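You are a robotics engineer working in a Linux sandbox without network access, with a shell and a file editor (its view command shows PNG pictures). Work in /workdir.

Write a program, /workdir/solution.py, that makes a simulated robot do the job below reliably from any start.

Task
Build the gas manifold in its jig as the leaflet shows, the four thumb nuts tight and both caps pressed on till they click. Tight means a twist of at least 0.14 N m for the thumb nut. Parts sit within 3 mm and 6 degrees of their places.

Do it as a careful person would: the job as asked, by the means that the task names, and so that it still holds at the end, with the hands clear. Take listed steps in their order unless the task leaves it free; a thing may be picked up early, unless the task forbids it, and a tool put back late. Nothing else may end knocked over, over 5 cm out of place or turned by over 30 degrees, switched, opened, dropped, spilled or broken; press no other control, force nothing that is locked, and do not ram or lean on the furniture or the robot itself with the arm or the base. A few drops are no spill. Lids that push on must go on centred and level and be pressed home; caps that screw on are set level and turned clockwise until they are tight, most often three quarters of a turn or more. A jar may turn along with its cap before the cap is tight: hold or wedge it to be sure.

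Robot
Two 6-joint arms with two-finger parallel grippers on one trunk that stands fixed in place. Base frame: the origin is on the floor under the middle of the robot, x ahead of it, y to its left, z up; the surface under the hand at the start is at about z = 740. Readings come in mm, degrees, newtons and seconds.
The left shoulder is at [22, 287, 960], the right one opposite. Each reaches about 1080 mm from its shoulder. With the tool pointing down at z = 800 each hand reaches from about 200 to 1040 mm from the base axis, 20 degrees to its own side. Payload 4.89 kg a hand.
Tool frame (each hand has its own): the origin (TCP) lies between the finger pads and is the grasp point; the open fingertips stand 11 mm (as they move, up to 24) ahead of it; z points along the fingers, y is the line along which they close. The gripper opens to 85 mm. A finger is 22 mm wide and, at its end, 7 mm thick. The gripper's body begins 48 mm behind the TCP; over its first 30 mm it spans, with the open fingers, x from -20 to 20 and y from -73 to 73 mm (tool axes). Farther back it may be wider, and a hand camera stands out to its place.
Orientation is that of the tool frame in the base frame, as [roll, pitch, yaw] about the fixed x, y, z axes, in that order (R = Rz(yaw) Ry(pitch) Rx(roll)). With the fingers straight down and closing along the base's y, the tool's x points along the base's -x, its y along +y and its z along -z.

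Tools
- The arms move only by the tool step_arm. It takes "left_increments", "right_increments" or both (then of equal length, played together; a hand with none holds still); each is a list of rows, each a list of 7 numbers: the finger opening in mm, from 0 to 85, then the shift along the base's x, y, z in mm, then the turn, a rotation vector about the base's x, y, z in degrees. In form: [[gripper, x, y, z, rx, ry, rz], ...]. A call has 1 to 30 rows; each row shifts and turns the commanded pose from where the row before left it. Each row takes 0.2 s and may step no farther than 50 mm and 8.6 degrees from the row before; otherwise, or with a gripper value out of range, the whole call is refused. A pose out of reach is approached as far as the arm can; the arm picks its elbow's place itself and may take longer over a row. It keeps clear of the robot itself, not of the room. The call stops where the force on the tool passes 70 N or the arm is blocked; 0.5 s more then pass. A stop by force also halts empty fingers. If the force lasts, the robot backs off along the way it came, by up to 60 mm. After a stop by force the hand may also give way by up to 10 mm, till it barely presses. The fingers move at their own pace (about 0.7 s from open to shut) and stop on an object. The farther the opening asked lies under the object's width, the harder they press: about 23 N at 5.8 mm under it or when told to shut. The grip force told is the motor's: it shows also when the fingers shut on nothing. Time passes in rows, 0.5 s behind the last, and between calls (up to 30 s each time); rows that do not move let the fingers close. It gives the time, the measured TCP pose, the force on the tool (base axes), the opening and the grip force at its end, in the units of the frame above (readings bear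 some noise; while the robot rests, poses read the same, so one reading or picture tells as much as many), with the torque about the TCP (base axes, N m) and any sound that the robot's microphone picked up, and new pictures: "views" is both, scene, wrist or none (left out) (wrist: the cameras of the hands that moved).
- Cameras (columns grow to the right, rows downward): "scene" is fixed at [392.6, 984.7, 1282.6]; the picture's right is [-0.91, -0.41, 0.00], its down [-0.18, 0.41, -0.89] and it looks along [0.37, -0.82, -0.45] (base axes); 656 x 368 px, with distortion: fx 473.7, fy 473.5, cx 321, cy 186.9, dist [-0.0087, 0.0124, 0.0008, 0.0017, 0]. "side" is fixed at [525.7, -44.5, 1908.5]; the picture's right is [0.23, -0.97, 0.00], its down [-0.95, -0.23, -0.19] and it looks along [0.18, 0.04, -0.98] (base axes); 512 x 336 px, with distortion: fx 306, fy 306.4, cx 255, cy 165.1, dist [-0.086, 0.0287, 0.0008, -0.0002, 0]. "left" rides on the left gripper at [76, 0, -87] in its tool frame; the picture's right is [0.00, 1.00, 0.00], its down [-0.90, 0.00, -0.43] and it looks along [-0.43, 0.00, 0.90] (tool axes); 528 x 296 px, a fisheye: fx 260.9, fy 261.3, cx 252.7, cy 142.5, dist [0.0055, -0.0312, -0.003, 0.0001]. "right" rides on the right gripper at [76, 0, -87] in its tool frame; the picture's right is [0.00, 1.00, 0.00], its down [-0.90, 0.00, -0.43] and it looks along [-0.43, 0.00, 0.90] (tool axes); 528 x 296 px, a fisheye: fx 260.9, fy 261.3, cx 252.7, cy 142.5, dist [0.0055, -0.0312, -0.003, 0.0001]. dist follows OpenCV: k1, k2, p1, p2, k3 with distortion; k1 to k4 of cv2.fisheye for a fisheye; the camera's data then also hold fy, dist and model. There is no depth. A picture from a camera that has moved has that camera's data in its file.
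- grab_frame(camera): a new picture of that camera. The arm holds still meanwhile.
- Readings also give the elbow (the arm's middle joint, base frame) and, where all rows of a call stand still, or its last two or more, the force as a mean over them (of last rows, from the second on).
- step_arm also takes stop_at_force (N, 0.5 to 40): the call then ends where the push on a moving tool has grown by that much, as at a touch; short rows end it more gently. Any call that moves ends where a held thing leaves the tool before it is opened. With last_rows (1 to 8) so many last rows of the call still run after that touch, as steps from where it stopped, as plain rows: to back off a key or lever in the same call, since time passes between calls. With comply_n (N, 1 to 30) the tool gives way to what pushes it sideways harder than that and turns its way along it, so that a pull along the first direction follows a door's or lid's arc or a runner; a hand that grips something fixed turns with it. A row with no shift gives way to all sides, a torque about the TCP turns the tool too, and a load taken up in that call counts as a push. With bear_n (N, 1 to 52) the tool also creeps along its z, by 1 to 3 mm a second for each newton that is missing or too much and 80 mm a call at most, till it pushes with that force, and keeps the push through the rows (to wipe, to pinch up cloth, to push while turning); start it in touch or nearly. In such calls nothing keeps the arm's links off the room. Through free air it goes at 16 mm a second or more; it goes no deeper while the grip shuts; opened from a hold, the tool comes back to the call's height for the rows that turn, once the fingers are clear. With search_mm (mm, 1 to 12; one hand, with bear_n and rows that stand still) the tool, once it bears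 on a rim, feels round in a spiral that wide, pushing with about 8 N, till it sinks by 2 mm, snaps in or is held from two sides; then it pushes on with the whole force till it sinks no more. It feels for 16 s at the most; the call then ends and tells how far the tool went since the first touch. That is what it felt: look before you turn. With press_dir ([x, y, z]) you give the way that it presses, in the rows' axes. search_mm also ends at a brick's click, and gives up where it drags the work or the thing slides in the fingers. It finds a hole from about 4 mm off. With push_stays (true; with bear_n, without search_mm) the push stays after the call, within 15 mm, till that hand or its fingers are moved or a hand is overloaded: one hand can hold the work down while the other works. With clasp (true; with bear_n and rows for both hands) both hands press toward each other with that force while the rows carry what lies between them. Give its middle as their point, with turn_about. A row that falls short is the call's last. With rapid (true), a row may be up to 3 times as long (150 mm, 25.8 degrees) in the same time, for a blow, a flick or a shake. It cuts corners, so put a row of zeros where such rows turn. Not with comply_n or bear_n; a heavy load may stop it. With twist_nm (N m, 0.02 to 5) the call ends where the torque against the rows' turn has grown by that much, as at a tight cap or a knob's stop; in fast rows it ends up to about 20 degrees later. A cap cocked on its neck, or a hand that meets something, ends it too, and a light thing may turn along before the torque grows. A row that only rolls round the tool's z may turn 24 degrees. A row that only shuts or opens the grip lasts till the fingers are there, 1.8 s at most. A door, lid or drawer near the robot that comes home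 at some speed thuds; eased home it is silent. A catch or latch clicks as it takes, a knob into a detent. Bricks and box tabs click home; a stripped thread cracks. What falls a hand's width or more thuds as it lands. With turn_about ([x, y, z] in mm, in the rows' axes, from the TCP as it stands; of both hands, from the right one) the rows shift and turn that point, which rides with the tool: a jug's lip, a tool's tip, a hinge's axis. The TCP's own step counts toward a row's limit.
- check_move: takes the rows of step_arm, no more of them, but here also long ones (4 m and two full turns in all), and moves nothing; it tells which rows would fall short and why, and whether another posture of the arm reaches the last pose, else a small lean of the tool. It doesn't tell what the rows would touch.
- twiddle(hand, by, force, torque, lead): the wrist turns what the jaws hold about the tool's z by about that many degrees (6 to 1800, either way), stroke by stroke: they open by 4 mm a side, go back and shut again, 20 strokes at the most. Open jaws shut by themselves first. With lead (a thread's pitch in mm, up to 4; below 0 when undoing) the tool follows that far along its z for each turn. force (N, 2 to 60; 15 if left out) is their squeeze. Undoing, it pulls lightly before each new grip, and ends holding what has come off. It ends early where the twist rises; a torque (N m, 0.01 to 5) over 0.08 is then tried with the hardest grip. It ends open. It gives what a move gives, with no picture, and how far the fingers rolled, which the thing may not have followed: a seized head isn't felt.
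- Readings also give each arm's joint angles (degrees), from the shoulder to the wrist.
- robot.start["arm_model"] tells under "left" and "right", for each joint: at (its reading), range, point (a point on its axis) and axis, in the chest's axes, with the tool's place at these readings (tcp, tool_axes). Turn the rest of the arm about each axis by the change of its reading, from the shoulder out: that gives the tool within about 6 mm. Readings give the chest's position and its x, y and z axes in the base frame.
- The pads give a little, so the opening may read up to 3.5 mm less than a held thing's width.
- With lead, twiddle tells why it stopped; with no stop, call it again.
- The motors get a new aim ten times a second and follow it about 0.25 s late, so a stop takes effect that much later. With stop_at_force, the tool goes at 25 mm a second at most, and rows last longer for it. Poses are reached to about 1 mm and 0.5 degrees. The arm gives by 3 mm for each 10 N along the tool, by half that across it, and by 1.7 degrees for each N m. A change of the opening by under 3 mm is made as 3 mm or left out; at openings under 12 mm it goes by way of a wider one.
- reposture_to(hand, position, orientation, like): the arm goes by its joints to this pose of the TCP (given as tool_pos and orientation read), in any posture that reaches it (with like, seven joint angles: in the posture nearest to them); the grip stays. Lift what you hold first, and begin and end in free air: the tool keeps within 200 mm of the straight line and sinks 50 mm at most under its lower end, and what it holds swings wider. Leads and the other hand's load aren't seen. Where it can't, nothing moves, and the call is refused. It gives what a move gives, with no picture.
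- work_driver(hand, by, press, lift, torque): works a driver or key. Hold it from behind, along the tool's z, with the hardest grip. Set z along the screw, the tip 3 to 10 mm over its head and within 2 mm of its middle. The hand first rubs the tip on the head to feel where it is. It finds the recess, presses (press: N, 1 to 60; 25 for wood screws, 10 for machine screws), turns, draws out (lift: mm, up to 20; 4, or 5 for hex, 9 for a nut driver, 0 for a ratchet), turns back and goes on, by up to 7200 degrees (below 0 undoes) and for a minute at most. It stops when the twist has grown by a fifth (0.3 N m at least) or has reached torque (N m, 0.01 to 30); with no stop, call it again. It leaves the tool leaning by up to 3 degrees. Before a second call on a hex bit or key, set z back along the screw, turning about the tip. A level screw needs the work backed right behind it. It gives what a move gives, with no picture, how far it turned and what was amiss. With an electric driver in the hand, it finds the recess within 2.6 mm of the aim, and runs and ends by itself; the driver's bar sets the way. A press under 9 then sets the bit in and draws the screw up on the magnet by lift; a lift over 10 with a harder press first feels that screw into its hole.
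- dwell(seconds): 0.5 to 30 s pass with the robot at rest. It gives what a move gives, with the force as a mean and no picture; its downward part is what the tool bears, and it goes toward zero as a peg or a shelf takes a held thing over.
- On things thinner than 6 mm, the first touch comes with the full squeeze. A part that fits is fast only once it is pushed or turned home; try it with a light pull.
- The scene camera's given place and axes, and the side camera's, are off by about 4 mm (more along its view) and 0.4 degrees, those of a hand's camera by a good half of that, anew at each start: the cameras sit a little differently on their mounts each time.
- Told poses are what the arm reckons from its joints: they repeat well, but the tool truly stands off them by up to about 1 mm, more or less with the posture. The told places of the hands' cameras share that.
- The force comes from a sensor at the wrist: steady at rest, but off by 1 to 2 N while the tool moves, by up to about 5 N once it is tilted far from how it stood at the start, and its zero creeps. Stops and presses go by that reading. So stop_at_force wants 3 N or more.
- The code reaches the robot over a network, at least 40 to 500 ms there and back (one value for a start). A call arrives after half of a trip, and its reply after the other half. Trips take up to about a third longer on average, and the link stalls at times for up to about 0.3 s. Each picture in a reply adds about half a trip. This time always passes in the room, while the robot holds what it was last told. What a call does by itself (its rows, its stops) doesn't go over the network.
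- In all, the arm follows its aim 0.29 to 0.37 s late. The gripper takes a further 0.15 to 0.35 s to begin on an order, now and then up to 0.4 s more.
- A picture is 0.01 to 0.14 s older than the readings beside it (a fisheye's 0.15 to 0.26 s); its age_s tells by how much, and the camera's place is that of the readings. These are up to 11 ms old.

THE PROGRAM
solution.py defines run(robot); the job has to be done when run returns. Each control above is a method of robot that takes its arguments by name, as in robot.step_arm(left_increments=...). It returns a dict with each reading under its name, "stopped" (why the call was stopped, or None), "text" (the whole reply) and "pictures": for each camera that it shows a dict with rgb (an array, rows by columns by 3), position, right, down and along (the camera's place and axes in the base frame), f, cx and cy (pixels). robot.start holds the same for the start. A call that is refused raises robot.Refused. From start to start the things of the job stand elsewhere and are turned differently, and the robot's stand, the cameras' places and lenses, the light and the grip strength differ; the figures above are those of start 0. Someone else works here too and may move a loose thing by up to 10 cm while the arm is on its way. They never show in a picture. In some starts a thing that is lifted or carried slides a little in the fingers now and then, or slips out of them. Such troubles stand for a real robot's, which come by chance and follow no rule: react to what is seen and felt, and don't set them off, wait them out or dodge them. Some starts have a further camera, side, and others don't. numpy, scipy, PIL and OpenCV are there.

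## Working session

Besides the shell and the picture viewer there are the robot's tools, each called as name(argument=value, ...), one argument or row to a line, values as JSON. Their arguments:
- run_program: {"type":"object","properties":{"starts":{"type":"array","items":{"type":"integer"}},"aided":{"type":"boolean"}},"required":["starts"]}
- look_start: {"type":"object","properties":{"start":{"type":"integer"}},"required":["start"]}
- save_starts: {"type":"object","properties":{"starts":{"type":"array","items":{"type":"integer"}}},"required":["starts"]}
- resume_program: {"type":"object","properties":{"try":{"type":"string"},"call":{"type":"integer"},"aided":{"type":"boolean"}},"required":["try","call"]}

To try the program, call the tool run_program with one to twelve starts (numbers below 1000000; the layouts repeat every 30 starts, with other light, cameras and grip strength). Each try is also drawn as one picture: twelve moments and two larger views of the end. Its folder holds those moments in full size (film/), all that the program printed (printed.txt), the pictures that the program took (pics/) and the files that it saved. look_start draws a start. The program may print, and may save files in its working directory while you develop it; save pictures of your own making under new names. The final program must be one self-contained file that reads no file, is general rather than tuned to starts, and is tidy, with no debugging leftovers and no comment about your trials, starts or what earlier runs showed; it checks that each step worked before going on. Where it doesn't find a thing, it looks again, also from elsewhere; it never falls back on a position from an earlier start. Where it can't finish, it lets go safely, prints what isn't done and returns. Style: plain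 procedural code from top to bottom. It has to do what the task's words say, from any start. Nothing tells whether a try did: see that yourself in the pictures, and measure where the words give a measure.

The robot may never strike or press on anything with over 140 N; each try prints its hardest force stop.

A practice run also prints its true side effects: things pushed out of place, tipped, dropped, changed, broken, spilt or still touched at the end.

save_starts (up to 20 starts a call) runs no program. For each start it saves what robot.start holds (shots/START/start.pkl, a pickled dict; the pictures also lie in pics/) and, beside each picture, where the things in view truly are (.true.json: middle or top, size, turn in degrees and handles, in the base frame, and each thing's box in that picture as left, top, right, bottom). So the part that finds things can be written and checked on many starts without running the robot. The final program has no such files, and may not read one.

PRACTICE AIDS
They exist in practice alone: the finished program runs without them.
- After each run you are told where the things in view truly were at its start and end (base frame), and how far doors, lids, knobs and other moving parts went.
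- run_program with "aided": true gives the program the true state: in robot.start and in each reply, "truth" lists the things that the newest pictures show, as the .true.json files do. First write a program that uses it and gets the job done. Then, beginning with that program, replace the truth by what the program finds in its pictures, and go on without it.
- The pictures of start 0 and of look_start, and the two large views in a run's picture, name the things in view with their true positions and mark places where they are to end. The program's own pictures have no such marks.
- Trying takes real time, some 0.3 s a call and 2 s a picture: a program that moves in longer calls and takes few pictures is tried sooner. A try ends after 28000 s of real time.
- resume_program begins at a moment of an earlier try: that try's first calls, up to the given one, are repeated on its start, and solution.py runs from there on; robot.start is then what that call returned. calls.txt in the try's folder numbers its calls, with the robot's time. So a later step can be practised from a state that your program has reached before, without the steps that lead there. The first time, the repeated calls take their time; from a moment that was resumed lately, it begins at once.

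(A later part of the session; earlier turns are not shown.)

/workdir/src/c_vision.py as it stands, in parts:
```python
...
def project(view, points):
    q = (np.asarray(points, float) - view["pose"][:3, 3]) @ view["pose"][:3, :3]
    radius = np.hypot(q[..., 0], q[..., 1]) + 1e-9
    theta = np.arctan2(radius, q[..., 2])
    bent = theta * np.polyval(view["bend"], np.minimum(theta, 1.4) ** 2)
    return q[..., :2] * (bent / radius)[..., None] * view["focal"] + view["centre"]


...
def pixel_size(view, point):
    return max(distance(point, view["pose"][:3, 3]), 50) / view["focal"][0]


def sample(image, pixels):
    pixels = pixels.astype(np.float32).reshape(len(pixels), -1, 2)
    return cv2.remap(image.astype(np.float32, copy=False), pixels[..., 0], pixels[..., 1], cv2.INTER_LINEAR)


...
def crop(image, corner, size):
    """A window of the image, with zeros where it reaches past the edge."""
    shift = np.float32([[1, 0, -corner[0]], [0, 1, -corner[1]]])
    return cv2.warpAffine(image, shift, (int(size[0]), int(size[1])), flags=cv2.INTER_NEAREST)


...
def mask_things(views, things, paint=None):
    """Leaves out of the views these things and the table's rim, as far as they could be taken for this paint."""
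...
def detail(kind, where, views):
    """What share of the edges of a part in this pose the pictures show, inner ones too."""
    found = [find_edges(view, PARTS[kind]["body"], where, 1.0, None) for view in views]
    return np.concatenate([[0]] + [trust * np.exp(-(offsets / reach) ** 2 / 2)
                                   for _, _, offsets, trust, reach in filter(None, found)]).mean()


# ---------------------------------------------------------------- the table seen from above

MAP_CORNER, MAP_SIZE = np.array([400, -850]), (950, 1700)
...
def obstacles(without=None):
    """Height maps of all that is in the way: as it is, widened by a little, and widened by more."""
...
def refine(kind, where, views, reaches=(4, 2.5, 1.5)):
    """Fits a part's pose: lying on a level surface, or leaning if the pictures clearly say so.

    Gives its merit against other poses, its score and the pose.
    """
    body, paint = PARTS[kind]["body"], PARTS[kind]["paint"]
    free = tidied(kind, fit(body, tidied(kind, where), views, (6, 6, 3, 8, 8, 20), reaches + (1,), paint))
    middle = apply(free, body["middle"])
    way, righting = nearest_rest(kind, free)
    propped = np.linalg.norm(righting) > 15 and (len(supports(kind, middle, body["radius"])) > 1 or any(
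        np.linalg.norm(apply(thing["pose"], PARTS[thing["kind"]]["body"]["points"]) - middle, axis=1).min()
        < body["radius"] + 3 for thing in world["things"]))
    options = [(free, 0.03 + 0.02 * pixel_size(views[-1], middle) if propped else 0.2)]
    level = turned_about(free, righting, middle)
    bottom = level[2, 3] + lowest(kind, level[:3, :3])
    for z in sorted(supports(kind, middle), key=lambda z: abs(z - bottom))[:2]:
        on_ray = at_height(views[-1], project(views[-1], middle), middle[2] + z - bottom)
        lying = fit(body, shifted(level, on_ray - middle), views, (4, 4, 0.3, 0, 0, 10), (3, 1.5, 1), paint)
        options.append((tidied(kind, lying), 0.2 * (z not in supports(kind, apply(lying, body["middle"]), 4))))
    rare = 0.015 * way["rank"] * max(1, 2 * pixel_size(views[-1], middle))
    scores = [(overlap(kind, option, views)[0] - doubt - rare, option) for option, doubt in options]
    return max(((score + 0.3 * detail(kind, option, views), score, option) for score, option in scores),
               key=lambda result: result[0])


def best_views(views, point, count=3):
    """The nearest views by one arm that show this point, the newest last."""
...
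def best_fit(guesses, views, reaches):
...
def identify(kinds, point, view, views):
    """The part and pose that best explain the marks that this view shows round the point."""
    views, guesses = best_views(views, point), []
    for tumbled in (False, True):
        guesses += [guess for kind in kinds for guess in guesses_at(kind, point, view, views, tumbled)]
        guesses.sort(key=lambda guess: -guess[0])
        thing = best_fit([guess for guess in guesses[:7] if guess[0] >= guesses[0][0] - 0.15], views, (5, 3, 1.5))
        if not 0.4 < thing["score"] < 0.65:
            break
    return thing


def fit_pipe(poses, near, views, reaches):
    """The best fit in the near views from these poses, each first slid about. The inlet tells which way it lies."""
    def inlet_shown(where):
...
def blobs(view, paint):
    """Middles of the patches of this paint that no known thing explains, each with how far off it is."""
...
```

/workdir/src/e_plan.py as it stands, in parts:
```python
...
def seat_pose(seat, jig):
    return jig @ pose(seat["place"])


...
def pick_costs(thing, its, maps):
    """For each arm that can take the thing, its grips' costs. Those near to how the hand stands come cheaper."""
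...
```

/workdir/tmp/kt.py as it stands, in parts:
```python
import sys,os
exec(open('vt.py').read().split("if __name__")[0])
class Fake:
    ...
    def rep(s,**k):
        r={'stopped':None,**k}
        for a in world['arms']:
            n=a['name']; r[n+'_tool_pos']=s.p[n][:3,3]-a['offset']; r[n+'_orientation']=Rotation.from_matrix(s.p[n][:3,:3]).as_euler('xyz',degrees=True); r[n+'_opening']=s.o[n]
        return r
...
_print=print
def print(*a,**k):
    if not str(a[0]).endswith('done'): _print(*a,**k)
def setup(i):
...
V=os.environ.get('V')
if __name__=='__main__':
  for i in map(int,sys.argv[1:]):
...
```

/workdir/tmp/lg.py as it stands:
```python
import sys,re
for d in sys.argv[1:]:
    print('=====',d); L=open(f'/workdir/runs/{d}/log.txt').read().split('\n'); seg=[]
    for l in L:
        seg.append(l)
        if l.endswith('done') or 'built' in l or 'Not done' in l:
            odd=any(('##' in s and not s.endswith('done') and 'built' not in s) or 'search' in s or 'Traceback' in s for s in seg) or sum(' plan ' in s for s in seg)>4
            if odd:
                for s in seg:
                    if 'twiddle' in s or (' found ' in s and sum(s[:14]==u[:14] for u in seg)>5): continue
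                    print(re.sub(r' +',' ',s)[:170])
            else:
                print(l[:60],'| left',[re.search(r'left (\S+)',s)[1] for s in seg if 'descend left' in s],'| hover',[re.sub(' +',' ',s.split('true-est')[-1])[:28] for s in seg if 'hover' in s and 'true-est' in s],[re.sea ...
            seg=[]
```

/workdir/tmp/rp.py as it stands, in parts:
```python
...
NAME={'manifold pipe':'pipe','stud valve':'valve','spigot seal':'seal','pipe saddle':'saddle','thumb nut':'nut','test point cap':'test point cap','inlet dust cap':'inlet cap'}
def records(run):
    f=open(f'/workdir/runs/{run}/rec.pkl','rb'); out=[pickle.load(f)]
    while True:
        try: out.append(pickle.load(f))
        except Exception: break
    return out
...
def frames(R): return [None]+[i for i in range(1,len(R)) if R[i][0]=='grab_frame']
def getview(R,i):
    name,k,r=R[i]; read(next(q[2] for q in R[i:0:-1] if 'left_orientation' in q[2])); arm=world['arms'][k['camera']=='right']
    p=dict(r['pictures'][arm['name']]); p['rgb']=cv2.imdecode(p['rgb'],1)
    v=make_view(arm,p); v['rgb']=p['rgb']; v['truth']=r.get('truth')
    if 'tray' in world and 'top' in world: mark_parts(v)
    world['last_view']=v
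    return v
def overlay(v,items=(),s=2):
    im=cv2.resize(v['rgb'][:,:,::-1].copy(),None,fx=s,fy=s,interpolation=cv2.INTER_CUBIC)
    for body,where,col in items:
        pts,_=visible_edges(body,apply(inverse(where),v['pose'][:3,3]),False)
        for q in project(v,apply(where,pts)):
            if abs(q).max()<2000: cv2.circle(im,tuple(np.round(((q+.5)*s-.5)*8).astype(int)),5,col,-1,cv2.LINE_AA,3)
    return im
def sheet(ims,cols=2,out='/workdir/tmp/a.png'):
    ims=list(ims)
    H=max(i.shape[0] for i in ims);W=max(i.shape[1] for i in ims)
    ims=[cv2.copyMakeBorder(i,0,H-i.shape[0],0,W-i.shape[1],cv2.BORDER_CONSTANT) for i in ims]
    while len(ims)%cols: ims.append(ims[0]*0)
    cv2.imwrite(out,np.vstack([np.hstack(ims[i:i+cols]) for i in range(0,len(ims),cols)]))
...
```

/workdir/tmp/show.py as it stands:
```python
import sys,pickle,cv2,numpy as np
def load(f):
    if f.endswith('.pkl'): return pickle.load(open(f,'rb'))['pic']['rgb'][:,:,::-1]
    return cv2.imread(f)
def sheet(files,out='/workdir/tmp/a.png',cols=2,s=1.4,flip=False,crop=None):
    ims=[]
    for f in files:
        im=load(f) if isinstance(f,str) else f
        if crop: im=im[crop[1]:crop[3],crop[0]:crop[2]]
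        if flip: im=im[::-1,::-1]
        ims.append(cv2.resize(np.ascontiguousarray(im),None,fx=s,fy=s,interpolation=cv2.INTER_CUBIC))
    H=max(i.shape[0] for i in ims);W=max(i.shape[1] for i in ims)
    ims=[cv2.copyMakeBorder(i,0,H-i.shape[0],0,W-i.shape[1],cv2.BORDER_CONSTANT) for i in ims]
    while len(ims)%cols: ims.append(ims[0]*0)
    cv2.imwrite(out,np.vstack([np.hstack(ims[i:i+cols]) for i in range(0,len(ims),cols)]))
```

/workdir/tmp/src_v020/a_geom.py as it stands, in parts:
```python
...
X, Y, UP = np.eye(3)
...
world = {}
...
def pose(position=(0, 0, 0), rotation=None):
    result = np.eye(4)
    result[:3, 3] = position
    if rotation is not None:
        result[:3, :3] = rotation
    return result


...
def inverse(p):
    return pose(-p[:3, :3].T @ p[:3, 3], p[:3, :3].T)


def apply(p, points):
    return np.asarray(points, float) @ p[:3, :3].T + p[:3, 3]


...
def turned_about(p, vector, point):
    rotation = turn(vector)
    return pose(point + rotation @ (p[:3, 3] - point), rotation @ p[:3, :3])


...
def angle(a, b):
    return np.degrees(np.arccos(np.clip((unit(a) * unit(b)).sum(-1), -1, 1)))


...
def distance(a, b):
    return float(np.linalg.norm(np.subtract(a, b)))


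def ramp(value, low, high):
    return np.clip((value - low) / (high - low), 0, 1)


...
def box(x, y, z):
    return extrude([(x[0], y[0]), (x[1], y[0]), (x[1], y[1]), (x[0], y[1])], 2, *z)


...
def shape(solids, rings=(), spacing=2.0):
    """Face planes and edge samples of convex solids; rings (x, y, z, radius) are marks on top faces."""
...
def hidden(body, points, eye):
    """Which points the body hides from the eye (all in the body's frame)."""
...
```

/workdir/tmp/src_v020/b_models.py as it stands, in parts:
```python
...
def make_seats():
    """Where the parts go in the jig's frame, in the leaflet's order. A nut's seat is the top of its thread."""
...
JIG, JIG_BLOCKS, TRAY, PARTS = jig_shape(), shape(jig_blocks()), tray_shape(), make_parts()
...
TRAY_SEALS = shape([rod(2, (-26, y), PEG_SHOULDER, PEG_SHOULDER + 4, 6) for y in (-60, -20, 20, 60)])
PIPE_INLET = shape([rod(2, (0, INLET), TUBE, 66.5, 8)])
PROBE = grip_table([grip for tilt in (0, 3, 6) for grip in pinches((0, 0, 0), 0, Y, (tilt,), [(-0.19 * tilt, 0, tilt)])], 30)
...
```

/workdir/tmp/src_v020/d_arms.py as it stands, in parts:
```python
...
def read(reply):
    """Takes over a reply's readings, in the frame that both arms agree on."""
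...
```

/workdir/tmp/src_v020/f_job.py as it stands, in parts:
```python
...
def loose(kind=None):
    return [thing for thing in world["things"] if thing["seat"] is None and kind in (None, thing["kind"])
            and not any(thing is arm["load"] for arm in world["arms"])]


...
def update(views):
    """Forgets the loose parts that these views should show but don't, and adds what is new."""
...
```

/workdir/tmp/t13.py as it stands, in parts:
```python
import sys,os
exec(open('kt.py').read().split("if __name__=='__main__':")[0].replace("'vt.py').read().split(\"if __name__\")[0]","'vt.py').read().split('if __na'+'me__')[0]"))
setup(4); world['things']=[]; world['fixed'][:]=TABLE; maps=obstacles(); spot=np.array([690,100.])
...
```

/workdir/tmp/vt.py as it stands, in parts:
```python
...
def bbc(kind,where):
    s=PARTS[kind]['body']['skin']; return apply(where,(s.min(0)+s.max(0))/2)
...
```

```bash
cd /workdir; python tmp/lg.py 024_start2 | cut -c1-150 | grep -v "^\[[0-9]* c[0-9]* p[0-9]*\] plan [dr]" | awk -F'[][ ]' '$2+0<1300' | head -120
```

```text
===== 024_start2
[92 c47 p22] jig [805.5 12.2 740. ] [(array([ 1.2, 1.4, -1.1]), array([ 0. , 0. , -0.5])), (array([-0.7, 3.7, 1. ]), array([-0.6, 1.1, 0.2]))]
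[92 c47 p22] found pipe [913. 26. 773.] tilt 0 s0.66 true-est [-2.2 0.3 -0.1] tilt 0 shown 1.00
[92 c47 p22] things 19 True
[112 c51 p24] found valve [927. 291. 760.] tilt 0 s0.88 true-est [-1.1 -0.1 -0. ] tilt 0 shown 1.00
[126 c59 p24] descend left 0.4 lateral [0.4 0.7]
[127 c60 p24] grasp opening 24.0
[131 c62 p24] DROP valve [ 24. 153.9 93.3]
[132 c63 p24] ## the valve slipped out of the fingers
[134 c64 p24] search valve 0 [837.1 167.6 813.2]
[146 c70 p27] found valve [855. 201. 773.] tilt 0 s0.79 true-est [-1. 0.1 0.5] tilt 4 shown 0.89
[155 c74 p29] found valve [855. 202. 772.] tilt 0 s0.75 true-est [-0.9 -0.8 0.8] tilt 4 shown 0.78
[169 c82 p29] descend left 0.5 lateral [ 0.4 -0.2]
[171 c83 p29] grasp opening 24.0
[177 c87 p30] hover jig [ 0.2 0.2 -0.2] valve [798. 125. 787.] tilt 0 s0.75 true-est [-1.5 -0.5 1.3] tilt 4
[187 c94 p30] descend left 1.6 lateral [0.2 0. ]
[192 c98 p31] seated True valve [798. 125. 772.] tilt 0 s0.75 true-est [-0.1 0.3 0. ] tilt 0
[192 c98 p31] ## valve at 112 mm: done
[204 c104 p33] found valve [688. 152. 760.] tilt 0 s0.85 true-est [-0.1 -0.6 0.2] tilt 0 shown 1.00
[213 c108 p33] descend left 0.2 lateral [-0.1 -0. ]
[214 c109 p33] grasp opening 24.0
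[218 c111 p33] DROP valve [-13.3 43.2 57.7]
[219 c112 p33] ## the valve slipped out of the fingers
[221 c113 p33] search valve 0 [799.8 55.6 777.2]
[239 c120 p36] found valve [760. 89. 772.] tilt 0 s0.68 true-est [-1.2 3.5 -1.4] tilt 61 shown 1.00
[251 c125 p38] found valve [763. 92. 764.] tilt 90 s0.77 true-est [-3.5 0.5 6.8] tilt 61 shown 0.96
[265 c131 p40] found valve [787. 496. 760.] tilt 0 s0.89 true-est [-1. -0. 0.2] tilt 0 shown 1.00
[278 c139 p40] descend left -0.3 lateral [-0.5 0.4]
[280 c140 p40] grasp opening 24.0
[287 c144 p41] hover jig [ 0.3 0.5 -0.1] valve [798. 50. 788.] tilt 0 s0.89 true-est [-1.3 -0.2 0.7] tilt 0
[297 c151 p41] descend left 0.2 lateral [-0.3 -0.1]
[302 c155 p42] seated True valve [798. 50. 772.] tilt 0 s0.89 true-est [-1. 0.3 0. ] tilt 0
[302 c155 p42] ## valve at 38 mm: done
[347 c181 p46] ## valve at -38 mm: done | left ['0.3', '2.8'] | hover [' [ 0. -0.5 0.2] tilt 0'] [] PRESS 
[347 c181 p46] plan: none for valve ['valve [763. 92. 764.] tilt 90 s0.77 true-est [-3.5 0.5 6.8] tilt 61']
[347 c181 p46] search valve 0 None
[361 c188 p49] found valve [775. 96. 772.] tilt 0 s0.57 true-est [-16.3 -3.1 -1. ] tilt 61 shown 0.90
[380 c193 p51] found valve [759. 94. 768.] tilt 68 s0.76 true-est [-0.4 -0.7 2.9] tilt 61 shown 0.87
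[380 c193 p51] plan: none for valve ['valve [759. 94. 768.] tilt 68 s0.76 true-est [-0.4 -0.7 2.9] tilt 61']
[380 c193 p51] search valve 0 [782.6 97.9 752. ]
[402 c201 p54] plan: none for valve ['valve [759. 94. 768.] tilt 68 s0.76 true-est [-0.4 -0.7 2.9] tilt 61']
[402 c201 p54] search valve 1 None
[440 c226 p66] things 19 True
[454 c230 p68] found valve [762. 93. 764.] tilt 90 s0.76 true-est [-3.4 0.3 6.8] tilt 61 shown 0.96
[454 c230 p68] plan: none for valve ['valve [762. 93. 764.] tilt 90 s0.76 true-est [-3.4 0.3 6.8] tilt 61']
[454 c230 p68] search valve 0 [769. 91.1 752. ]
[476 c238 p71] plan: none for valve ['valve [762. 93. 764.] tilt 90 s0.76 true-est [-3.4 0.3 6.8] tilt 61']
[476 c238 p71] search valve 1 None
[514 c263 p83] things 19 True
[533 c267 p85] found valve [759. 93. 769.] tilt 70 s0.77 true-est [-0.4 -0.5 2.1] tilt 61 shown 0.87
[548 c273 p87] search valve 0 [769.7 76. 762.2]
[574 c279 p90] found valve [772. 102. 764.] tilt 90 s0.57 true-est [-13.4 -9. 6.9] tilt 61 shown 0.82
[602 c289 p90] descend left 1.0 lateral [-0.2 -0.2]
[605 c291 p90] ## the fingers didn't get hold of the valve
[617 c297 p92] found valve [756. 89. 772.] tilt 0 s0.71 true-est [-1.2 4.2 -0.1] tilt 58 shown 0.85
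[632 c303 p94] found valve [758. 93. 764.] tilt 90 s0.76 true-est [-3.4 -0.4 7.8] tilt 58 shown 0.93
[648 c309 p96] found valve [756. 92. 772.] tilt 42 s0.67 true-est [-0.6 1.4 0.1] tilt 58 shown 0.90
[676 c315 p98] found valve [754. 96. 768.] tilt 62 s0.66 true-est [ 0.8 -3.2 3.5] tilt 58 shown 0.80
[693 c321 p100] found valve [755. 91. 771.] tilt 56 s0.61 true-est [0.1 1.8 1.2] tilt 58 shown 0.88
[693 c321 p100] plan: none for valve ['valve [755. 91. 771.] tilt 56 s0.61 true-est [0.1 1.8 1.2] tilt 58']
[693 c321 p100] search valve 0 [766.6 81.8 758.6]
[720 c327 p103] plan: none for valve ['valve [755. 91. 771.] tilt 56 s0.61 true-est [0.1 1.8 1.2] tilt 58']
[720 c327 p103] search valve 1 None
[761 c352 p115] things 19 True
[792 c360 p115] descend left 0.5 lateral [0.6 0.2]
[794 c361 p115] grasp opening 24.4
[798 c363 p115] DROP valve [-29.9 -7.1 85.6]
[799 c364 p115] ## the valve slipped out of the fingers
[801 c365 p115] search valve 0 [782.7 6.3 805.2]
[818 c372 p118] found valve [760. -4. 764.] tilt 90 s0.78 true-est [-0.2 0.1 0.2] tilt 90 shown 0.96
[830 c376 p120] found valve [760. -5. 764.] tilt 90 s0.76 true-est [-0. 0.5 0.1] tilt 90 shown 0.93
[844 c384 p120] descend left -0.6 lateral [ 0.1 -0.5]
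[846 c385 p120] grasp opening 36.3
[862 c395 p120] descend left 2.0 lateral [0.5 0.5]
[877 c403 p122] found valve [714. -38. 752.] tilt 90 s0.82 true-est [-0.6 0. 2.1] tilt 90 shown 1.00
[895 c408 p124] found valve [714. -39. 752.] tilt 90 s0.80 true-est [-1. 0.6 2.1] tilt 90 shown 1.00
[908 c414 p124] descend left -0.1 lateral [-0.2 -0.1]
[910 c415 p124] grasp opening 35.2
[927 c425 p124] descend left -0.3 lateral [ 1. -0.4]
[942 c433 p126] found valve [698. 0. 752.] tilt 90 s0.84 true-est [-1.8 0.6 -0.1] tilt 90 shown 1.00
[962 c441 p126] descend left -0.1 lateral [-0.3 -0.8]
[964 c442 p126] grasp opening 43.6
[980 c452 p126] descend left -1.2 lateral [ 0.1 -1. ]
[995 c460 p128] found valve [702. -33. 760.] tilt 0 s0.84 true-est [-0.6 0.4 0.4] tilt 0 shown 1.00
[1012 c464 p128] descend left 0.4 lateral [0. 0.3]
[1014 c465 p128] grasp opening 24.0
[1020 c469 p129] hover jig [-0.6 0.8 -0.3] valve [ 798. -101. 788.] tilt 0 s0.84 true-est [-0.6 0.3 0.3] tilt 0
[1030 c476 p129] descend left -0.3 lateral [0.3 0.2]
[1035 c480 p130] seated True valve [ 798. -100. 772.] tilt 0 s0.84 true-est [-0.7 0.3 0. ] tilt 0
[1035 c480 p130] ## valve at -112 mm: done
[1081 c508 p134] ## seal at 112 mm: done | left ['0.4', '2.5'] | hover [' [-0.1 -0.8 0.4] tilt 5'] []  
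[1088 c512 p136] found seal [ 814. -345. 764.] tilt 0 s0.89 true-est [ 0.3 -0.1 0.1] tilt 0 shown 1.00
[1097 c516 p136] descend left -0.6 lateral [0. 0.3]
[1098 c517 p136] grasp opening 14.3
[1103 c519 p136] DROP seal [ 3.9 -135.7 74.2]
[1104 c520 p136] ## the seal slipped out of the fingers
[1106 c521 p136] search seal 0 [ 809.3 -123.5 812.2]
[1118 c527 p139] found seal [ 801. -167. 754.] tilt 0 s0.85 true-est [-0.5 -0.6 0.1] tilt 180 shown 1.00
[1142 c531 p141] found seal [ 814. -305. 764.] tilt 0 s0.89 true-est [ 0.1 -0.4 0.1] tilt 0 shown 1.00
[1155 c538 p141] descend left 0.8 lateral [-0.4 0.1]
[1156 c539 p141] grasp opening 14.3
[1163 c543 p142] hover jig [-0.1 0.4 -0.4] seal [806. 50. 803.] tilt 0 s0.89 true-est [-0.7 -0.1 2. ] tilt 15
[1170 c547 p142] descend left 0.8 lateral [0.2 0.2]
[1176 c551 p143] seated True seal [806. 50. 780.] tilt 0 s0.89 true-est [-0.5 0.3 0. ] tilt 0
[1176 c551 p143] ## seal at 38 mm: done
[1182 c555 p145] found seal [ 814. -265. 764.] tilt 0 s0.90 true-est [-0.1 -0.3 0.1] tilt 0 shown 1.00
[1190 c559 p145] descend left -0.1 lateral [ 0.4 -0.2]
[1191 c560 p145] grasp opening 14.1
[1197 c564 p146] hover jig [-0.8 0.5 -0.2] seal [806. -25. 804.] tilt 0 s0.90 true-est [-0.2 -0.7 0.3] tilt 4
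[1207 c571 p146] descend left 6.6 lateral [-0.1 -0.1]
[1225 c572 p146] step_arm {'the right tool went since the first touch': [-2.9, 0.4, 0.0]}
[1229 c576 p147] hover jig [-0.7 0.8 -0. ] seal [805. -26. 803.] tilt 0 s0.90 true-est [-0.4 -0.3 0.7] tilt 4
[1235 c580 p147] descend left 6.4 lateral [0. 0.2]
[1253 c581 p147] step_arm {'the right tool went since the first touch': [4.3, -2.6, 0.0]}
[1259 c585 p148] seated False seal [805. -25. 780.] tilt 0 s0.90 true-est [ 2.6 -1.7 5. ] tilt 0
[1259 c585 p148] ## the seal doesn't sit right
[1261 c586 p148] search seal 0 [805.4 -25.3 778. ]
[1274 c592 p151] found seal [808. -24. 780.] tilt 0 s0.81 true-est [ 0.1 -2.6 4.9] tilt 0 shown 1.00
```

```bash
cd /workdir; python tmp/lg.py 024_start9 | cut -c1-140 | grep -v "^\[[0-9]* c[0-9]* p[0-9]*\] plan [dr]" | grep -v -E "descend left -?0|hover" | head -100
```

```text
===== 024_start9
[88 c47 p22] jig [805. 162.5 740. ] [(array([-0.4, 1.6, -2.7]), array([0. , 0. , 0.5])), (array([-0.2, -0.2, 1.5]), array([-0.1, 0.8, -0.5])
[88 c47 p22] found pipe [913. 170. 773.] tilt 0 s0.67 true-est [-0.6 -0.1 -0. ] tilt 0 shown 1.00
[88 c47 p22] things 19 True
[106 c51 p24] found valve [793. 442. 760.] tilt 0 s0.87 true-est [ 0.3 -0.8 0.4] tilt 0 shown 1.00
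[116 c56 p24] grasp opening 23.9
[120 c58 p24] DROP valve [ -9.9 157. 96.4]
[122 c59 p24] ## the valve slipped out of the fingers
[124 c60 p24] search valve 0 [801.7 322.8 816. ]
[135 c66 p27] found valve [797. 283. 781.] tilt 26 s0.69 true-est [ 5.6 1.7 -5.6] tilt 91 shown 0.98
[146 c70 p29] found valve [798. 284. 781.] tilt 28 s0.78 true-est [ 5.4 1.3 -5.6] tilt 91 shown 0.99
[164 c80 p29] ## the fingers didn't get hold of the valve
[172 c86 p31] found valve [803. 287. 776.] tilt 91 s0.69 true-est [-0.5 -2. -0.9] tilt 92 shown 0.99
[179 c90 p33] found valve [797. 284. 779.] tilt 26 s0.78 true-est [ 5.9 1.4 -3.9] tilt 92 shown 0.99
[188 c95 p35] found valve [803. 287. 775.] tilt 94 s0.69 true-est [-0.1 -1.6 0.2] tilt 92 shown 0.98
[204 c104 p35] grasp opening 36.0
[232 c121 p37] found valve [682. 316. 760.] tilt 0 s0.86 true-est [0.4 0.4 0.5] tilt 0 shown 1.00
[246 c130 p37] grasp opening 23.9
[262 c141 p39] seated True valve [798. 275. 772.] tilt 0 s0.86 true-est [-0.5 0. 0. ] tilt 0
[262 c141 p39] ## valve at 112 mm: done
[552 c325 p67] found seal [ 814. -235. 764.] tilt 0 s0.88 true-est [-0.1 -0.2 0.1] tilt 0 shown 1.00
[561 c330 p67] grasp opening 14.4
[565 c332 p67] DROP seal [ 3.3 -222.3 45.2]
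[566 c333 p67] ## the seal slipped out of the fingers
[568 c334 p67] search seal 0 [808.8 -60.1 783.1]
[580 c340 p70] found seal [ 783. -131. 747.] tilt 90 s0.77 true-est [-0. -0.4 -0.9] tilt 90 shown 0.99
[596 c344 p72] found seal [ 783. -131. 747.] tilt 90 s0.87 true-est [-0.3 0.1 -0.9] tilt 90 shown 1.00
[614 c353 p72] grasp opening 13.2
[640 c367 p74] found seal [716. 80. 747.] tilt 90 s0.82 true-est [ 0.1 0.5 -0.9] tilt 90 shown 0.99
[656 c376 p74] grasp opening 12.7
[665 c382 p74] descend left 1.4 lateral [0.1 0.3]
[672 c388 p76] found seal [691. 160. 742.] tilt 0 s0.89 true-est [-0.5 0.6 0. ] tilt 0 shown 1.00
[683 c394 p76] grasp opening 12.7
[694 c401 p77] descend left -1.6 lateral [ 0.5 -0.1]
[699 c405 p78] seated True seal [805. 50. 780.] tilt 0 s0.89 true-est [-1. 0. 0.] tilt 0
[699 c405 p78] ## seal at -112 mm: done
[709 c412 p81] found pipe [912. 170. 773.] tilt 0 s0.74 true-est [-0.1 0.4 0. ] tilt 0 shown 0.78
[718 c417 p81] grasp opening 16.8
[722 c419 p81] DROP pipe [ -0.2 -12.7 100.8]
[723 c420 p81] ## the pipe slipped out of the fingers
[725 c421 p81] search pipe 0 [804.9 162.6 807.5]
[761 c446 p93] things 19 True
[785 c454 p96] found pipe [912. 159. 756.] tilt 100 s0.67 true-est [0.5 0.4 0.3] tilt 101 shown 0.76
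[799 c463 p96] grasp opening 16.4
[832 c483 p99] found pipe [902. 231. 756.] tilt 100 s0.67 true-est [-1. -0.1 0.4] tilt 101 shown 0.73
[844 c490 p99] grasp opening 16.4
[872 c506 p102] found pipe [913. 127. 773.] tilt 0 s0.73 true-est [-0.5 1.5 -0.1] tilt 0 shown 0.92
[882 c511 p102] grasp opening 16.8
[934 c548 p105] ## pipe at 0 mm: done
[989 c587 p111] found saddle [681. 7. 752.] tilt 0 s0.88 true-est [-0.4 -0.5 0.4] tilt 0 shown 1.00
[999 c592 p111] grasp opening 18.1
[1002 c594 p111] DROP saddle [-78.4 -83.9 56.7]
[1004 c595 p111] ## the saddle slipped out of the fingers
[1006 c596 p111] search saddle 0 [726.6 78.6 785.2]
[1017 c602 p114] found saddle [686. 52. 749.] tilt 90 s0.66 true-est [-0.1 0.4 -0.3] tilt 90 shown 1.00
[1028 c607 p116] found saddle [ 965. -178. 752.] tilt 0 s0.91 true-est [-0.6 -0. 0.3] tilt 0 shown 1.00
[1042 c616 p116] grasp opening 18.1
[1059 c627 p117] descend left 6.4 lateral [0.2 0.3]
[1079 c638 p118] ## saddle at 38 mm: done
[1090 c644 p120] found saddle [ 979. -101. 751.] tilt 0 s0.89 true-est [-1.2 -0.8 0.6] tilt 0 shown 1.00
[1100 c649 p120] grasp opening 18.1
[1104 c651 p120] DROP saddle [ 71.6 -129.8 73.7]
[1105 c652 p120] ## the saddle slipped out of the fingers
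[1107 c653 p120] search saddle 0 [876.1 32.2 802.7]
[1124 c660 p123] found saddle [906. -13. 752.] tilt 0 s0.85 true-est [-0.3 0. 0.4] tilt 0 shown 1.00
[1135 c665 p125] found saddle [907. -13. 751.] tilt 0 s0.85 true-est [-1.1 -0.2 0.6] tilt 0 shown 1.00
[1149 c674 p125] grasp opening 18.1
[1162 c682 p126] descend left 6.9 lateral [-0.2 -0.1]
[1184 c695 p127] ## saddle at -38 mm: done
[1193 c700 p129] found saddle [687. 51. 749.] tilt 90 s0.82 true-est [-0.6 0.7 -0.1] tilt 90 shown 1.00
[1207 c709 p129] grasp opening 21.6
[1232 c723 p131] found saddle [694. 120. 752.] tilt 0 s0.89 true-est [-0.2 0.4 0.4] tilt 0 shown 1.00
[1246 c732 p131] grasp opening 18.1
[1250 c734 p131] DROP saddle [-48.5 -82.3 87.9]
[1251 c735 p131] ## the saddle slipped out of the fingers
[1252 c736 p131] search saddle 0 [756.4 80.1 816.3]
[1264 c742 p134] found saddle [699. 150. 749.] tilt 90 s0.72 true-est [ 0.1 -0.4 -0.3] tilt 90 shown 1.00
[1274 c746 p136] found saddle [700. 150. 749.] tilt 90 s0.61 true-est [-0.7 0.3 -0. ] tilt 90 shown 1.00
[1287 c751 p136] grasp opening 21.6
[1316 c768 p138] found saddle [689. 124. 752.] tilt 0 s0.86 true-est [-0.9 -0.7 0.4] tilt 0 shown 1.00
[1330 c777 p138] grasp opening 18.1
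[1346 c788 p139] descend left 6.2 lateral [-0.4 -0.1]
[1360 c798 p140] ## saddle at -112 mm: done
[1607 c943 p158] found test point cap [993. 359. 748.] tilt 0 s0.86 shown 1.00
[1617 c949 p158] grasp opening 14.8
[1620 c951 p158] DROP test point cap [ 80.7 167.5 70.5]
[1622 c952 p158] ## the test point cap slipped out of the fingers
[1624 c953 p158] search test point cap 0 [886. 329.7 802.5]
[1636 c959 p161] found test point cap [952. 347. 748.] tilt 0 s0.82 shown 1.00
[1644 c963 p163] found test point cap [952. 347. 748.] tilt 0 s0.87 shown 1.00
[1656 c971 p163] grasp opening 14.8
[1667 c978 p164] descend left 1.6 lateral [0. 0.2]
[1668 c979 p164] step_arm {'heard': 'snap'}
[1685 c991 p165] descend left 1.0 lateral [0.3 0.1]
[1686 c992 p165] ## test point cap at 146 mm: done
[1693 c997 p167] found inlet cap [674. 424. 749.] tilt 0 s0.93 shown 1.00
[1703 c1003 p167] grasp opening 26.7
[1707 c1005 p167] DROP inlet cap [-56.6 0.4 69.9]
[1708 c1006 p167] step_arm {'heard': 'thud, thud, thud, thud'}
[1708 c1006 p167] ## the inlet cap slipped out of the fingers
```

```bash
cd /workdir/tmp; cat > q10.py <<'E'
exec(open('rp.py').read())
run,kind=sys.argv[1:3]; pt=np.array(list(map(float,sys.argv[3].split(','))))
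R=records(run); F=frames(R); last=None
for n,i in enumerate(F[1:],1):
    T=[t for t in R[i][2].get('truth') or [] if NAME.get(t['name'])==kind and distance(t['centre'][:2],pt)<35]
    s=[(t['centre'],t['tilt'],t.get('turn',t.get('yaw'))) for t in T]
    if s and s!=last: print(n,i,R[i][2].get('clock'),s); last=s
print(T and T[0])
E
python q10.py 024_start2 valve 800,-25
cat > q11.py <<'E'
exec(open('kt.py').read().split("if __name__=='__main__':")[0].replace("'vt.py').read().split(\"if __name__\")[0]","'vt.py').read().split('if __na'+'me__')[0]"))
setup(22); F=world['robot']=Fake(); read(F.rep())
seats=world['seats']
for s in seats[:7]:
    t=loose(s['kind'])[0]; t.update(seat=s,pose=seat_pose(s,world['jig'])); s['thing']=t
th=loose('seal')[0]; th['pose']=pose((845,-176,740)); maps=obstacles(th)
_print(world['tray'][:3,3],world['jig'][:3,3]); _print([(t['kind'],bbc(t['kind'],t['pose']).round()) for t in loose() if distance(t['pose'][:2,3],(845,-176))<90])
_print((maps[0][445-30:445+31:5,674-24:674+25:2]-740).astype(int))
_print(pick_costs(th,PARTS['seal'],maps))
E
python q11.py | head -40
```

```text
45 173 None [([798.0, -25.0, 787.0], 0, -90.0)]
46 181 None [([797.0, -25.0, 772.0], 0, -90.0)]
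116 368 None [([798.0, -25.0, 772.0], 0, -90.0)]
121 401 None [([800.0, -43.0, 773.0], 76, -90.0)]
129 469 None [([820.0, -38.0, 771.0], 90, -8.0)]
147 576 None [([820.0, -38.0, 771.0], 90, 27.0)]
148 585 None [([820.0, -38.0, 771.0], 90, 24.0)]
188 682 None [([820.0, -39.0, 771.0], 90, 27.0)]
192 707 None [([820.0, -39.0, 771.0], 90, 29.0)]
206 780 None [([820.0, -39.0, 771.0], 90, 30.0)]
{'name': 'stud valve', 'centre': [820.0, -39.0, 771.0], 'size': [24.0, 101.0, 40.0], 'yaw': 30.0, 'tilt': 90, 'foot_top_z': [759.0, 783.0]}
[ 840.05 -274.59  740.  ] [805.21  62.76 740.  ]
[('seal', array([ 845., -176.,  742.])), ('saddle', array([ 804., -175.,  752.]))]
[[ 8  8  8  8  8  8  0  2  2  2  2 17 18 19 20 20  0  0  0  0  0 12 12 12 12]
 [ 8  8  8  8  8  8  2  2  2  2  2  2  2  2  0  2  0  0  0  0  0 12 12 12 12]
 [ 8  8  8  8  8  8  2  2  2  2  2  2  2  2  0  0  0  0  0  0  0 12 12 12 12]
 [ 8  8  8  8  8  8  0  0  2  2  2  2  0  0  0  0  0  0  0  0  0 12 12 12 12]
 [ 8  8  8  8  8  8  0  0  0  0  0  0  0  0  0  0  0  0  0  0  0 12 12 12 12]
 [ 8  8  8  8  8  8  0  0  0  0  0  0  0  0  0  0  0  0  0  0  0 12 12 12 12]
 [ 8  8  8  8  8  8  0  0  0  0  0  0  0  0  0  0  0  0  0  0  0 12 12 12 12]
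 [ 8  8  8  8  8  8  0  0  0  0  0  0  0  0  0  0  0  0  0  0  0 12 12 12 12]
 [ 8  8  8  8  8  8  0  0  0  0  0  0  0  0  0  0  0  0  0  0  0 12 12 12 12]
 [ 8  8  8  8  8  8  0  0  0  0  0  0  0  0  0  0  0  0  0  0  0 12 12 12 12]
 [ 8  8  8  8  8  8  0  0  0  0  0  0  0  0  0  0  0  0  0  0  0 12 12 12 12]
 [ 8  8  8  8  8  8  0  0  0  0  0  0  0  0  0  0  0  0  0  0  0 12 12 12 12]
 [ 8  8  8  8  8  8  0  0  0  0  0  0  0  0  0  0  0  0  0  0  0  0  0  0  0]]
[]
```

```bash
cd /workdir/tmp; cat > q12.py <<'E'
"""q12.py case...: identify tumbled things; cases in CASES"""
exec(open('rp.py').read())
def bbc(kind, where):
    s = PARTS[kind]["body"]["skin"]; return apply(where, (s.min(0) + s.max(0)) / 2)
CASES=[('024_start9','valve',(803,286),['25,26,27','28,29','30,31','32,33','34,35']),
('024_start22','valve',(816,225),['25,26,27','75,76','77,78','79,80','81,82']),
('024_start22','valve',(803,277),['30,31,32','45,46','47,48','49,50']),
('024_start2','valve',(759,93),['34,35,36','37,38','47,48,49','50,51','67,68','91,92']),
('024_start17','seal',(803,-123),['50,51,52','107,108,109','122,123,124']),
('024_start17','seal',(872,-316),['41,42,43','69,70','86,87','103,104']),
('023_start35','seal',(792,122),['53,54,55','56,57','62,63,64','65,66','67,68','69,70']),
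('023_start35','seal',(814,-235),['49,50']),('023_start35','seal',(814,-195),['58,59'])]
ims=[]; last=None; good=0; n=0
for c in map(int,sys.argv[1:]):
  run,kind,xy,groups=CASES[c]
  if run!=last: R,F,V=setup(run); last=run
  for g in groups:
    vs=[getview(R,F[int(i)]) for i in g.split(',')]
    T=[t for u in vs for t in u['truth'] if t['name'] in NAME]
    t=min([t for t in T if NAME[t['name']]==kind],key=lambda t:distance(t['centre'][:2],xy))
    world['things']=[]
    for s in make_seats():
        P=seat_pose(s,world['jig'])
        if any(NAME[u['name']]==s['kind'] and distance(u['centre'],bbc(s['kind'],P))<2.5 and u['tilt'] in(0,1,180) for u in T): world['things'].append({'kind':s['kind'],'pose':P})
    paint=PARTS[kind]['paint']; mask_things(vs,world['things'],paint); t0=time.time()
    B=sorted([(*b,v) for v in vs for b in blobs(v,paint) if distance(project(v,b[1]),project(v,np.array(t['centre'],float)))*b[0]<45],key=lambda b:b[0])
    if not B: print(c,g,'no blob'); continue
    th=identify([k for k in PARTS if PARTS[k]['paint']==paint],B[0][1],B[0][2],vs)
    e=t['centre']-bbc(th['kind'],th['pose']); tilt=angle(th['pose'][:3,2],UP); ok=np.linalg.norm(e)<4 and abs(tilt-(min(t['tilt'],180-t['tilt']) if kind=='seal' else t['tilt']))<14; good+=ok; n+=1
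    print(c,g,th['kind'],f"s{th['score']:.2f}",'err',e.round(1),'tilt',round(tilt),'true',t['tilt'],'ok' if ok else 'BAD','%.1fs'%(time.time()-t0),flush=True)
    u=best_views(vs,np.array(t['centre'],float))[-1]
    p=project(u,np.array(t['centre'],float)); h=int((PARTS[kind]['body']['radius']+12)/pixel_size(u,t['centre']))
    ims.append(cv2.resize(crop(overlay(u,[(PARTS[th['kind']]['body'],th['pose'],(0,0,255))],4),np.round(4*(p-h)),(8*h,8*h)),(260,260),interpolation=cv2.INTER_AREA))
    m=(np.dstack([u[paint]]*3)*255*(0.3+0.7*u['known'][...,None])+(1-u['known'][...,None])*(80,0,0)).astype(np.uint8)
    ims.append(cv2.resize(crop(m,np.round(p-h),(2*h,2*h)),(260,260)))
print(good,'of',n)
sheet(ims,6,os.environ.get('OUT','/workdir/tmp/a.png'))
E
export OMP_NUM_THREADS=1; python q12.py 0 2 > o1.txt & OUT=b.png python q12.py 1 3 > o2.txt; wait; cat o1.txt o2.txt
```

```text
0 25,26,27 valve s0.69 err [ 5.6  1.7 -5.6] tilt 26 true 91 BAD 1.4s
0 28,29 valve s0.78 err [ 5.4  1.3 -5.6] tilt 28 true 91 BAD 1.6s
0 30,31 valve s0.69 err [-0.5 -2.  -0.9] tilt 91 true 92 ok 1.6s
0 32,33 valve s0.78 err [ 5.9  1.4 -3.9] tilt 26 true 92 BAD 1.8s
0 34,35 valve s0.69 err [-0.1 -1.6  0.2] tilt 94 true 92 ok 1.7s
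2 30,31,32 valve s0.72 err [-70.6 -41.2  -5.5] tilt 0 true 90 BAD 0.8s
2 45,46 valve s0.79 err [ 2.7 -4.6 -5.9] tilt 0 true 90 BAD 0.8s
2 47,48 valve s0.74 err [ 0.8 -0.1  2. ] tilt 90 true 90 ok 0.5s
2 49,50 valve s0.79 err [ 2.6 -4.7 -5.8] tilt 0 true 90 BAD 0.7s
3 of 9
1 25,26,27 valve s0.60 err [-2.1  0.7  7.3] tilt 162 true 13 BAD 10.7s
1 75,76 valve s0.68 err [-6.3 -0.5  7.5] tilt 18 true 13 BAD 5.6s
1 77,78 valve s0.75 err [-1.9  0.3  9. ] tilt 0 true 13 BAD 1.7s
1 79,80 valve s0.68 err [-17.8   5.    9. ] tilt 0 true 13 BAD 1.5s
1 81,82 valve s0.71 err [-2.7 -4.7  8. ] tilt 0 true 13 BAD 1.6s
3 34,35,36 valve s0.68 err [-1.2  3.5 -1.4] tilt 0 true 61 BAD 1.1s
3 37,38 valve s0.77 err [-3.5  0.5  6.8] tilt 90 true 61 BAD 1.1s
3 47,48,49 valve s0.57 err [-16.3  -3.1  -1. ] tilt 0 true 61 BAD 5.1s
3 50,51 valve s0.76 err [-0.4 -0.7  2.9] tilt 68 true 61 ok 1.1s
3 67,68 valve s0.76 err [-3.4  0.4  6.8] tilt 90 true 61 BAD 1.1s
3 91,92 valve s0.71 err [-1.2  4.2 -0.1] tilt 0 true 58 BAD 1.3s
1 of 11
```

View /workdir/tmp/a.png

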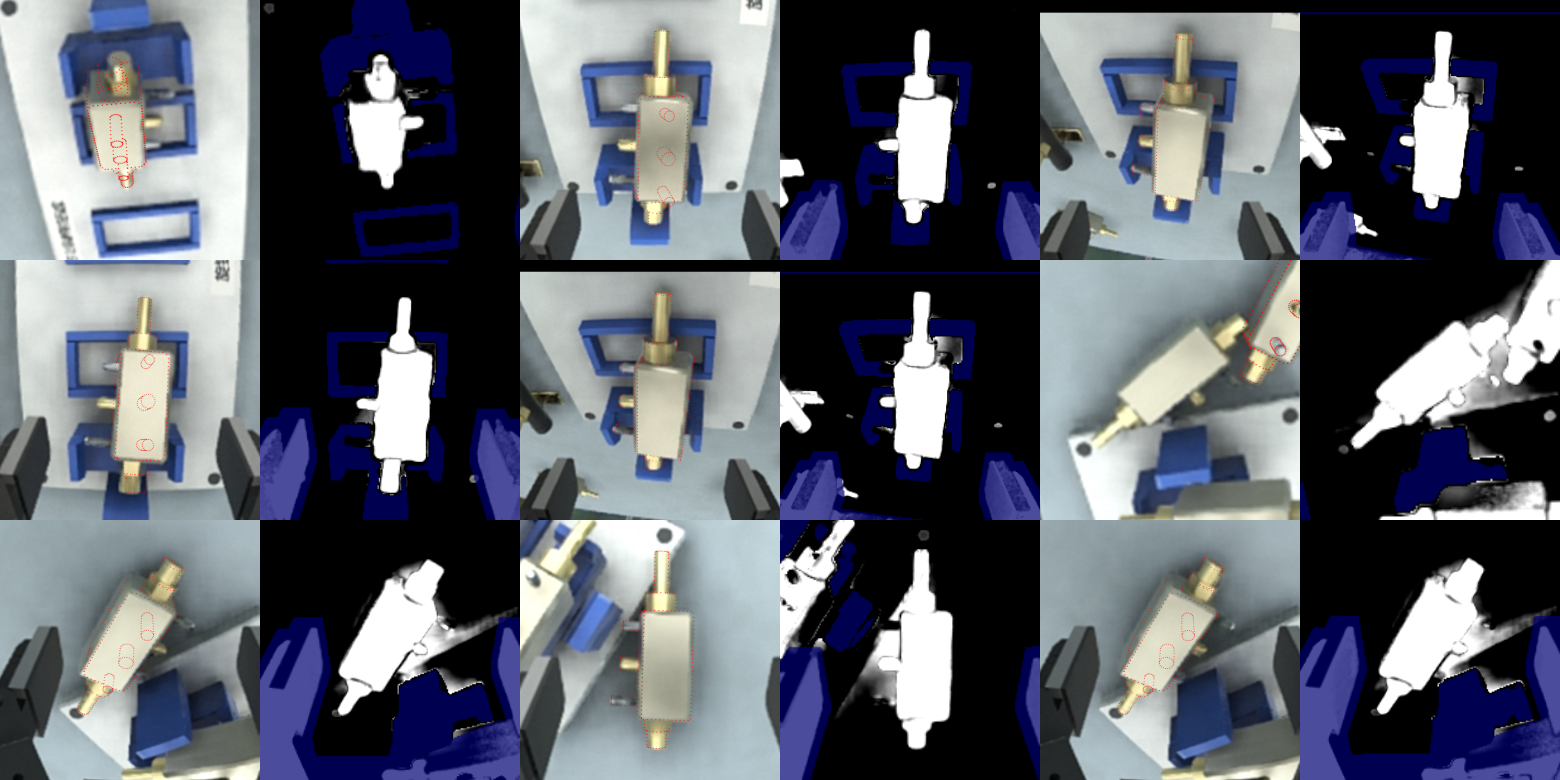

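```bash
cd /workdir; python - <<'E'
p='src/c_vision.py'; s=open(p).read()
s=s.replace('''# ---------------------------------------------------------------- the table seen from above
''','''def spigot_shown(where, views):
    """From -1 to 1: whether the pictures show golden brass where a valve in this pose shows its spigot."""
    spigot, block = np.mgrid[-1:2, -1:2, 28:36:2].reshape(3, -1).T, np.mgrid[-20:21:5, -6:7:6, 7:20:6].reshape(3, -1).T
    votes = []
    for view in views:
        on_spigot, on_block = (project(view, apply(where, points)) for points in (spigot, block))
        shown = sample(view["usable"], on_spigot)[:, 0] * ~hidden(
            VALVE_BLOCK, spigot, apply(inverse(where), view["pose"][:3, 3]))
        golden = sample(view["colours"][..., 1], on_spigot)[:, 0] - np.median(sample(view["colours"][..., 1], on_block))
        votes.append(shown * (2 * ramp(golden, 0, 0.15) - 1))
    return np.mean(votes)


# ---------------------------------------------------------------- the table seen from above
''')
s=s.replace("propped = np.linalg.norm(righting) > 15 and (",'propped = np.radians(np.linalg.norm(righting)) * body["radius"] > 2.5 and (')
s=s.replace('''    return max(((score + 0.3 * detail(kind, option, views), score, option) for score, option in scores),
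               key=lambda result: result[0])
''','''    return max(((score + 0.3 * detail(kind, option, views) + (0.12 * spigot_shown(option, views) if kind == "valve" else 0),
                 score, option) for score, option in scores), key=lambda result: result[0])
''')
s=s.replace('''        if not 0.4 < thing["score"] < 0.65:
            break
    return thing
''','''        if not 0.4 < thing["score"] < 0.65:
            break
    if thing["kind"] == "valve" and thing["score"] > 0.4:
        rolls = [turned_about(np.eye(4), roll * X, 13 * UP) for roll in range(0, 360, 45)]
        thing = best_fit([(0, "valve", thing["pose"] @ roll) for roll in rolls], views, (5, 3, 1.5))
    return thing
''')
open(p,'w').write(s)
p='src/b_models.py'; s=open(p).read()
s=s.replace('PIPE_INLET = ','VALVE_BLOCK = shape([box((-27, 27), (-12, 12), (0, 26))], spacing=50.0)\nPIPE_INLET = ')
open(p,'w').write(s)
E
cd tmp; export OMP_NUM_THREADS=1; python q12.py 0 2 > o1.txt & OUT=b.png python q12.py 1 3 > o2.txt; wait; cat o1.txt o2.txt
```

```text
0 25,26,27 valve s0.62 err [-0.2 -0.1 -0.1] tilt 92 true 91 ok 8.0s
0 28,29 valve s0.71 err [-0.4 -1.   0. ] tilt 93 true 91 ok 1.9s
0 30,31 valve s0.68 err [-0.2 -1.6 -0.1] tilt 94 true 92 ok 1.9s
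0 32,33 valve s0.71 err [ -2.1 -15.8   4. ] tilt 90 true 92 BAD 2.0s
0 34,35 valve s0.69 err [-0.6 -2.5  1.7] tilt 94 true 92 ok 2.0s
2 30,31,32 valve s0.72 err [-70.6 -41.2  -5.5] tilt 0 true 90 BAD 1.2s
2 45,46 valve s0.74 err [0.2 0.2 1.8] tilt 90 true 90 ok 1.0s
2 47,48 valve s0.74 err [ 0.8 -0.1  2. ] tilt 90 true 90 ok 0.6s
2 49,50 valve s0.74 err [0.3 0.3 1.8] tilt 90 true 90 ok 0.9s
7 of 9
1 25,26,27 valve s0.64 err [-0.5 -0.3  1. ] tilt 14 true 13 ok 10.4s
1 75,76 valve s0.67 err [-5.8 -0.1  5.1] tilt 14 true 13 BAD 5.4s
1 77,78 valve s0.71 err [-1.7  0.   3.5] tilt 10 true 13 ok 2.0s
1 79,80 valve s0.68 err [-18.    9.5  25. ] tilt 167 true 13 BAD 9.3s
1 81,82 valve s0.68 err [-0.5 -1.   2.5] tilt 14 true 13 ok 1.7s
3 34,35,36 valve s0.59 err [-0.9  0.5 -0.6] tilt 58 true 61 ok 6.0s
3 37,38 valve s0.73 err [-1.4  0.2  6.8] tilt 138 true 61 BAD 1.5s
3 47,48,49 valve s0.53 err [-14.7  -3.6  17.1] tilt 145 true 61 BAD 5.8s
3 50,51 valve s0.75 err [-0.3 -1.   3.5] tilt 73 true 61 ok 1.5s
3 67,68 valve s0.73 err [-1.4  0.6 -0.4] tilt 43 true 61 BAD 1.5s
3 91,92 valve s0.62 err [-0.2  1.2  1.9] tilt 61 true 58 ok 11.2s
6 of 11
```

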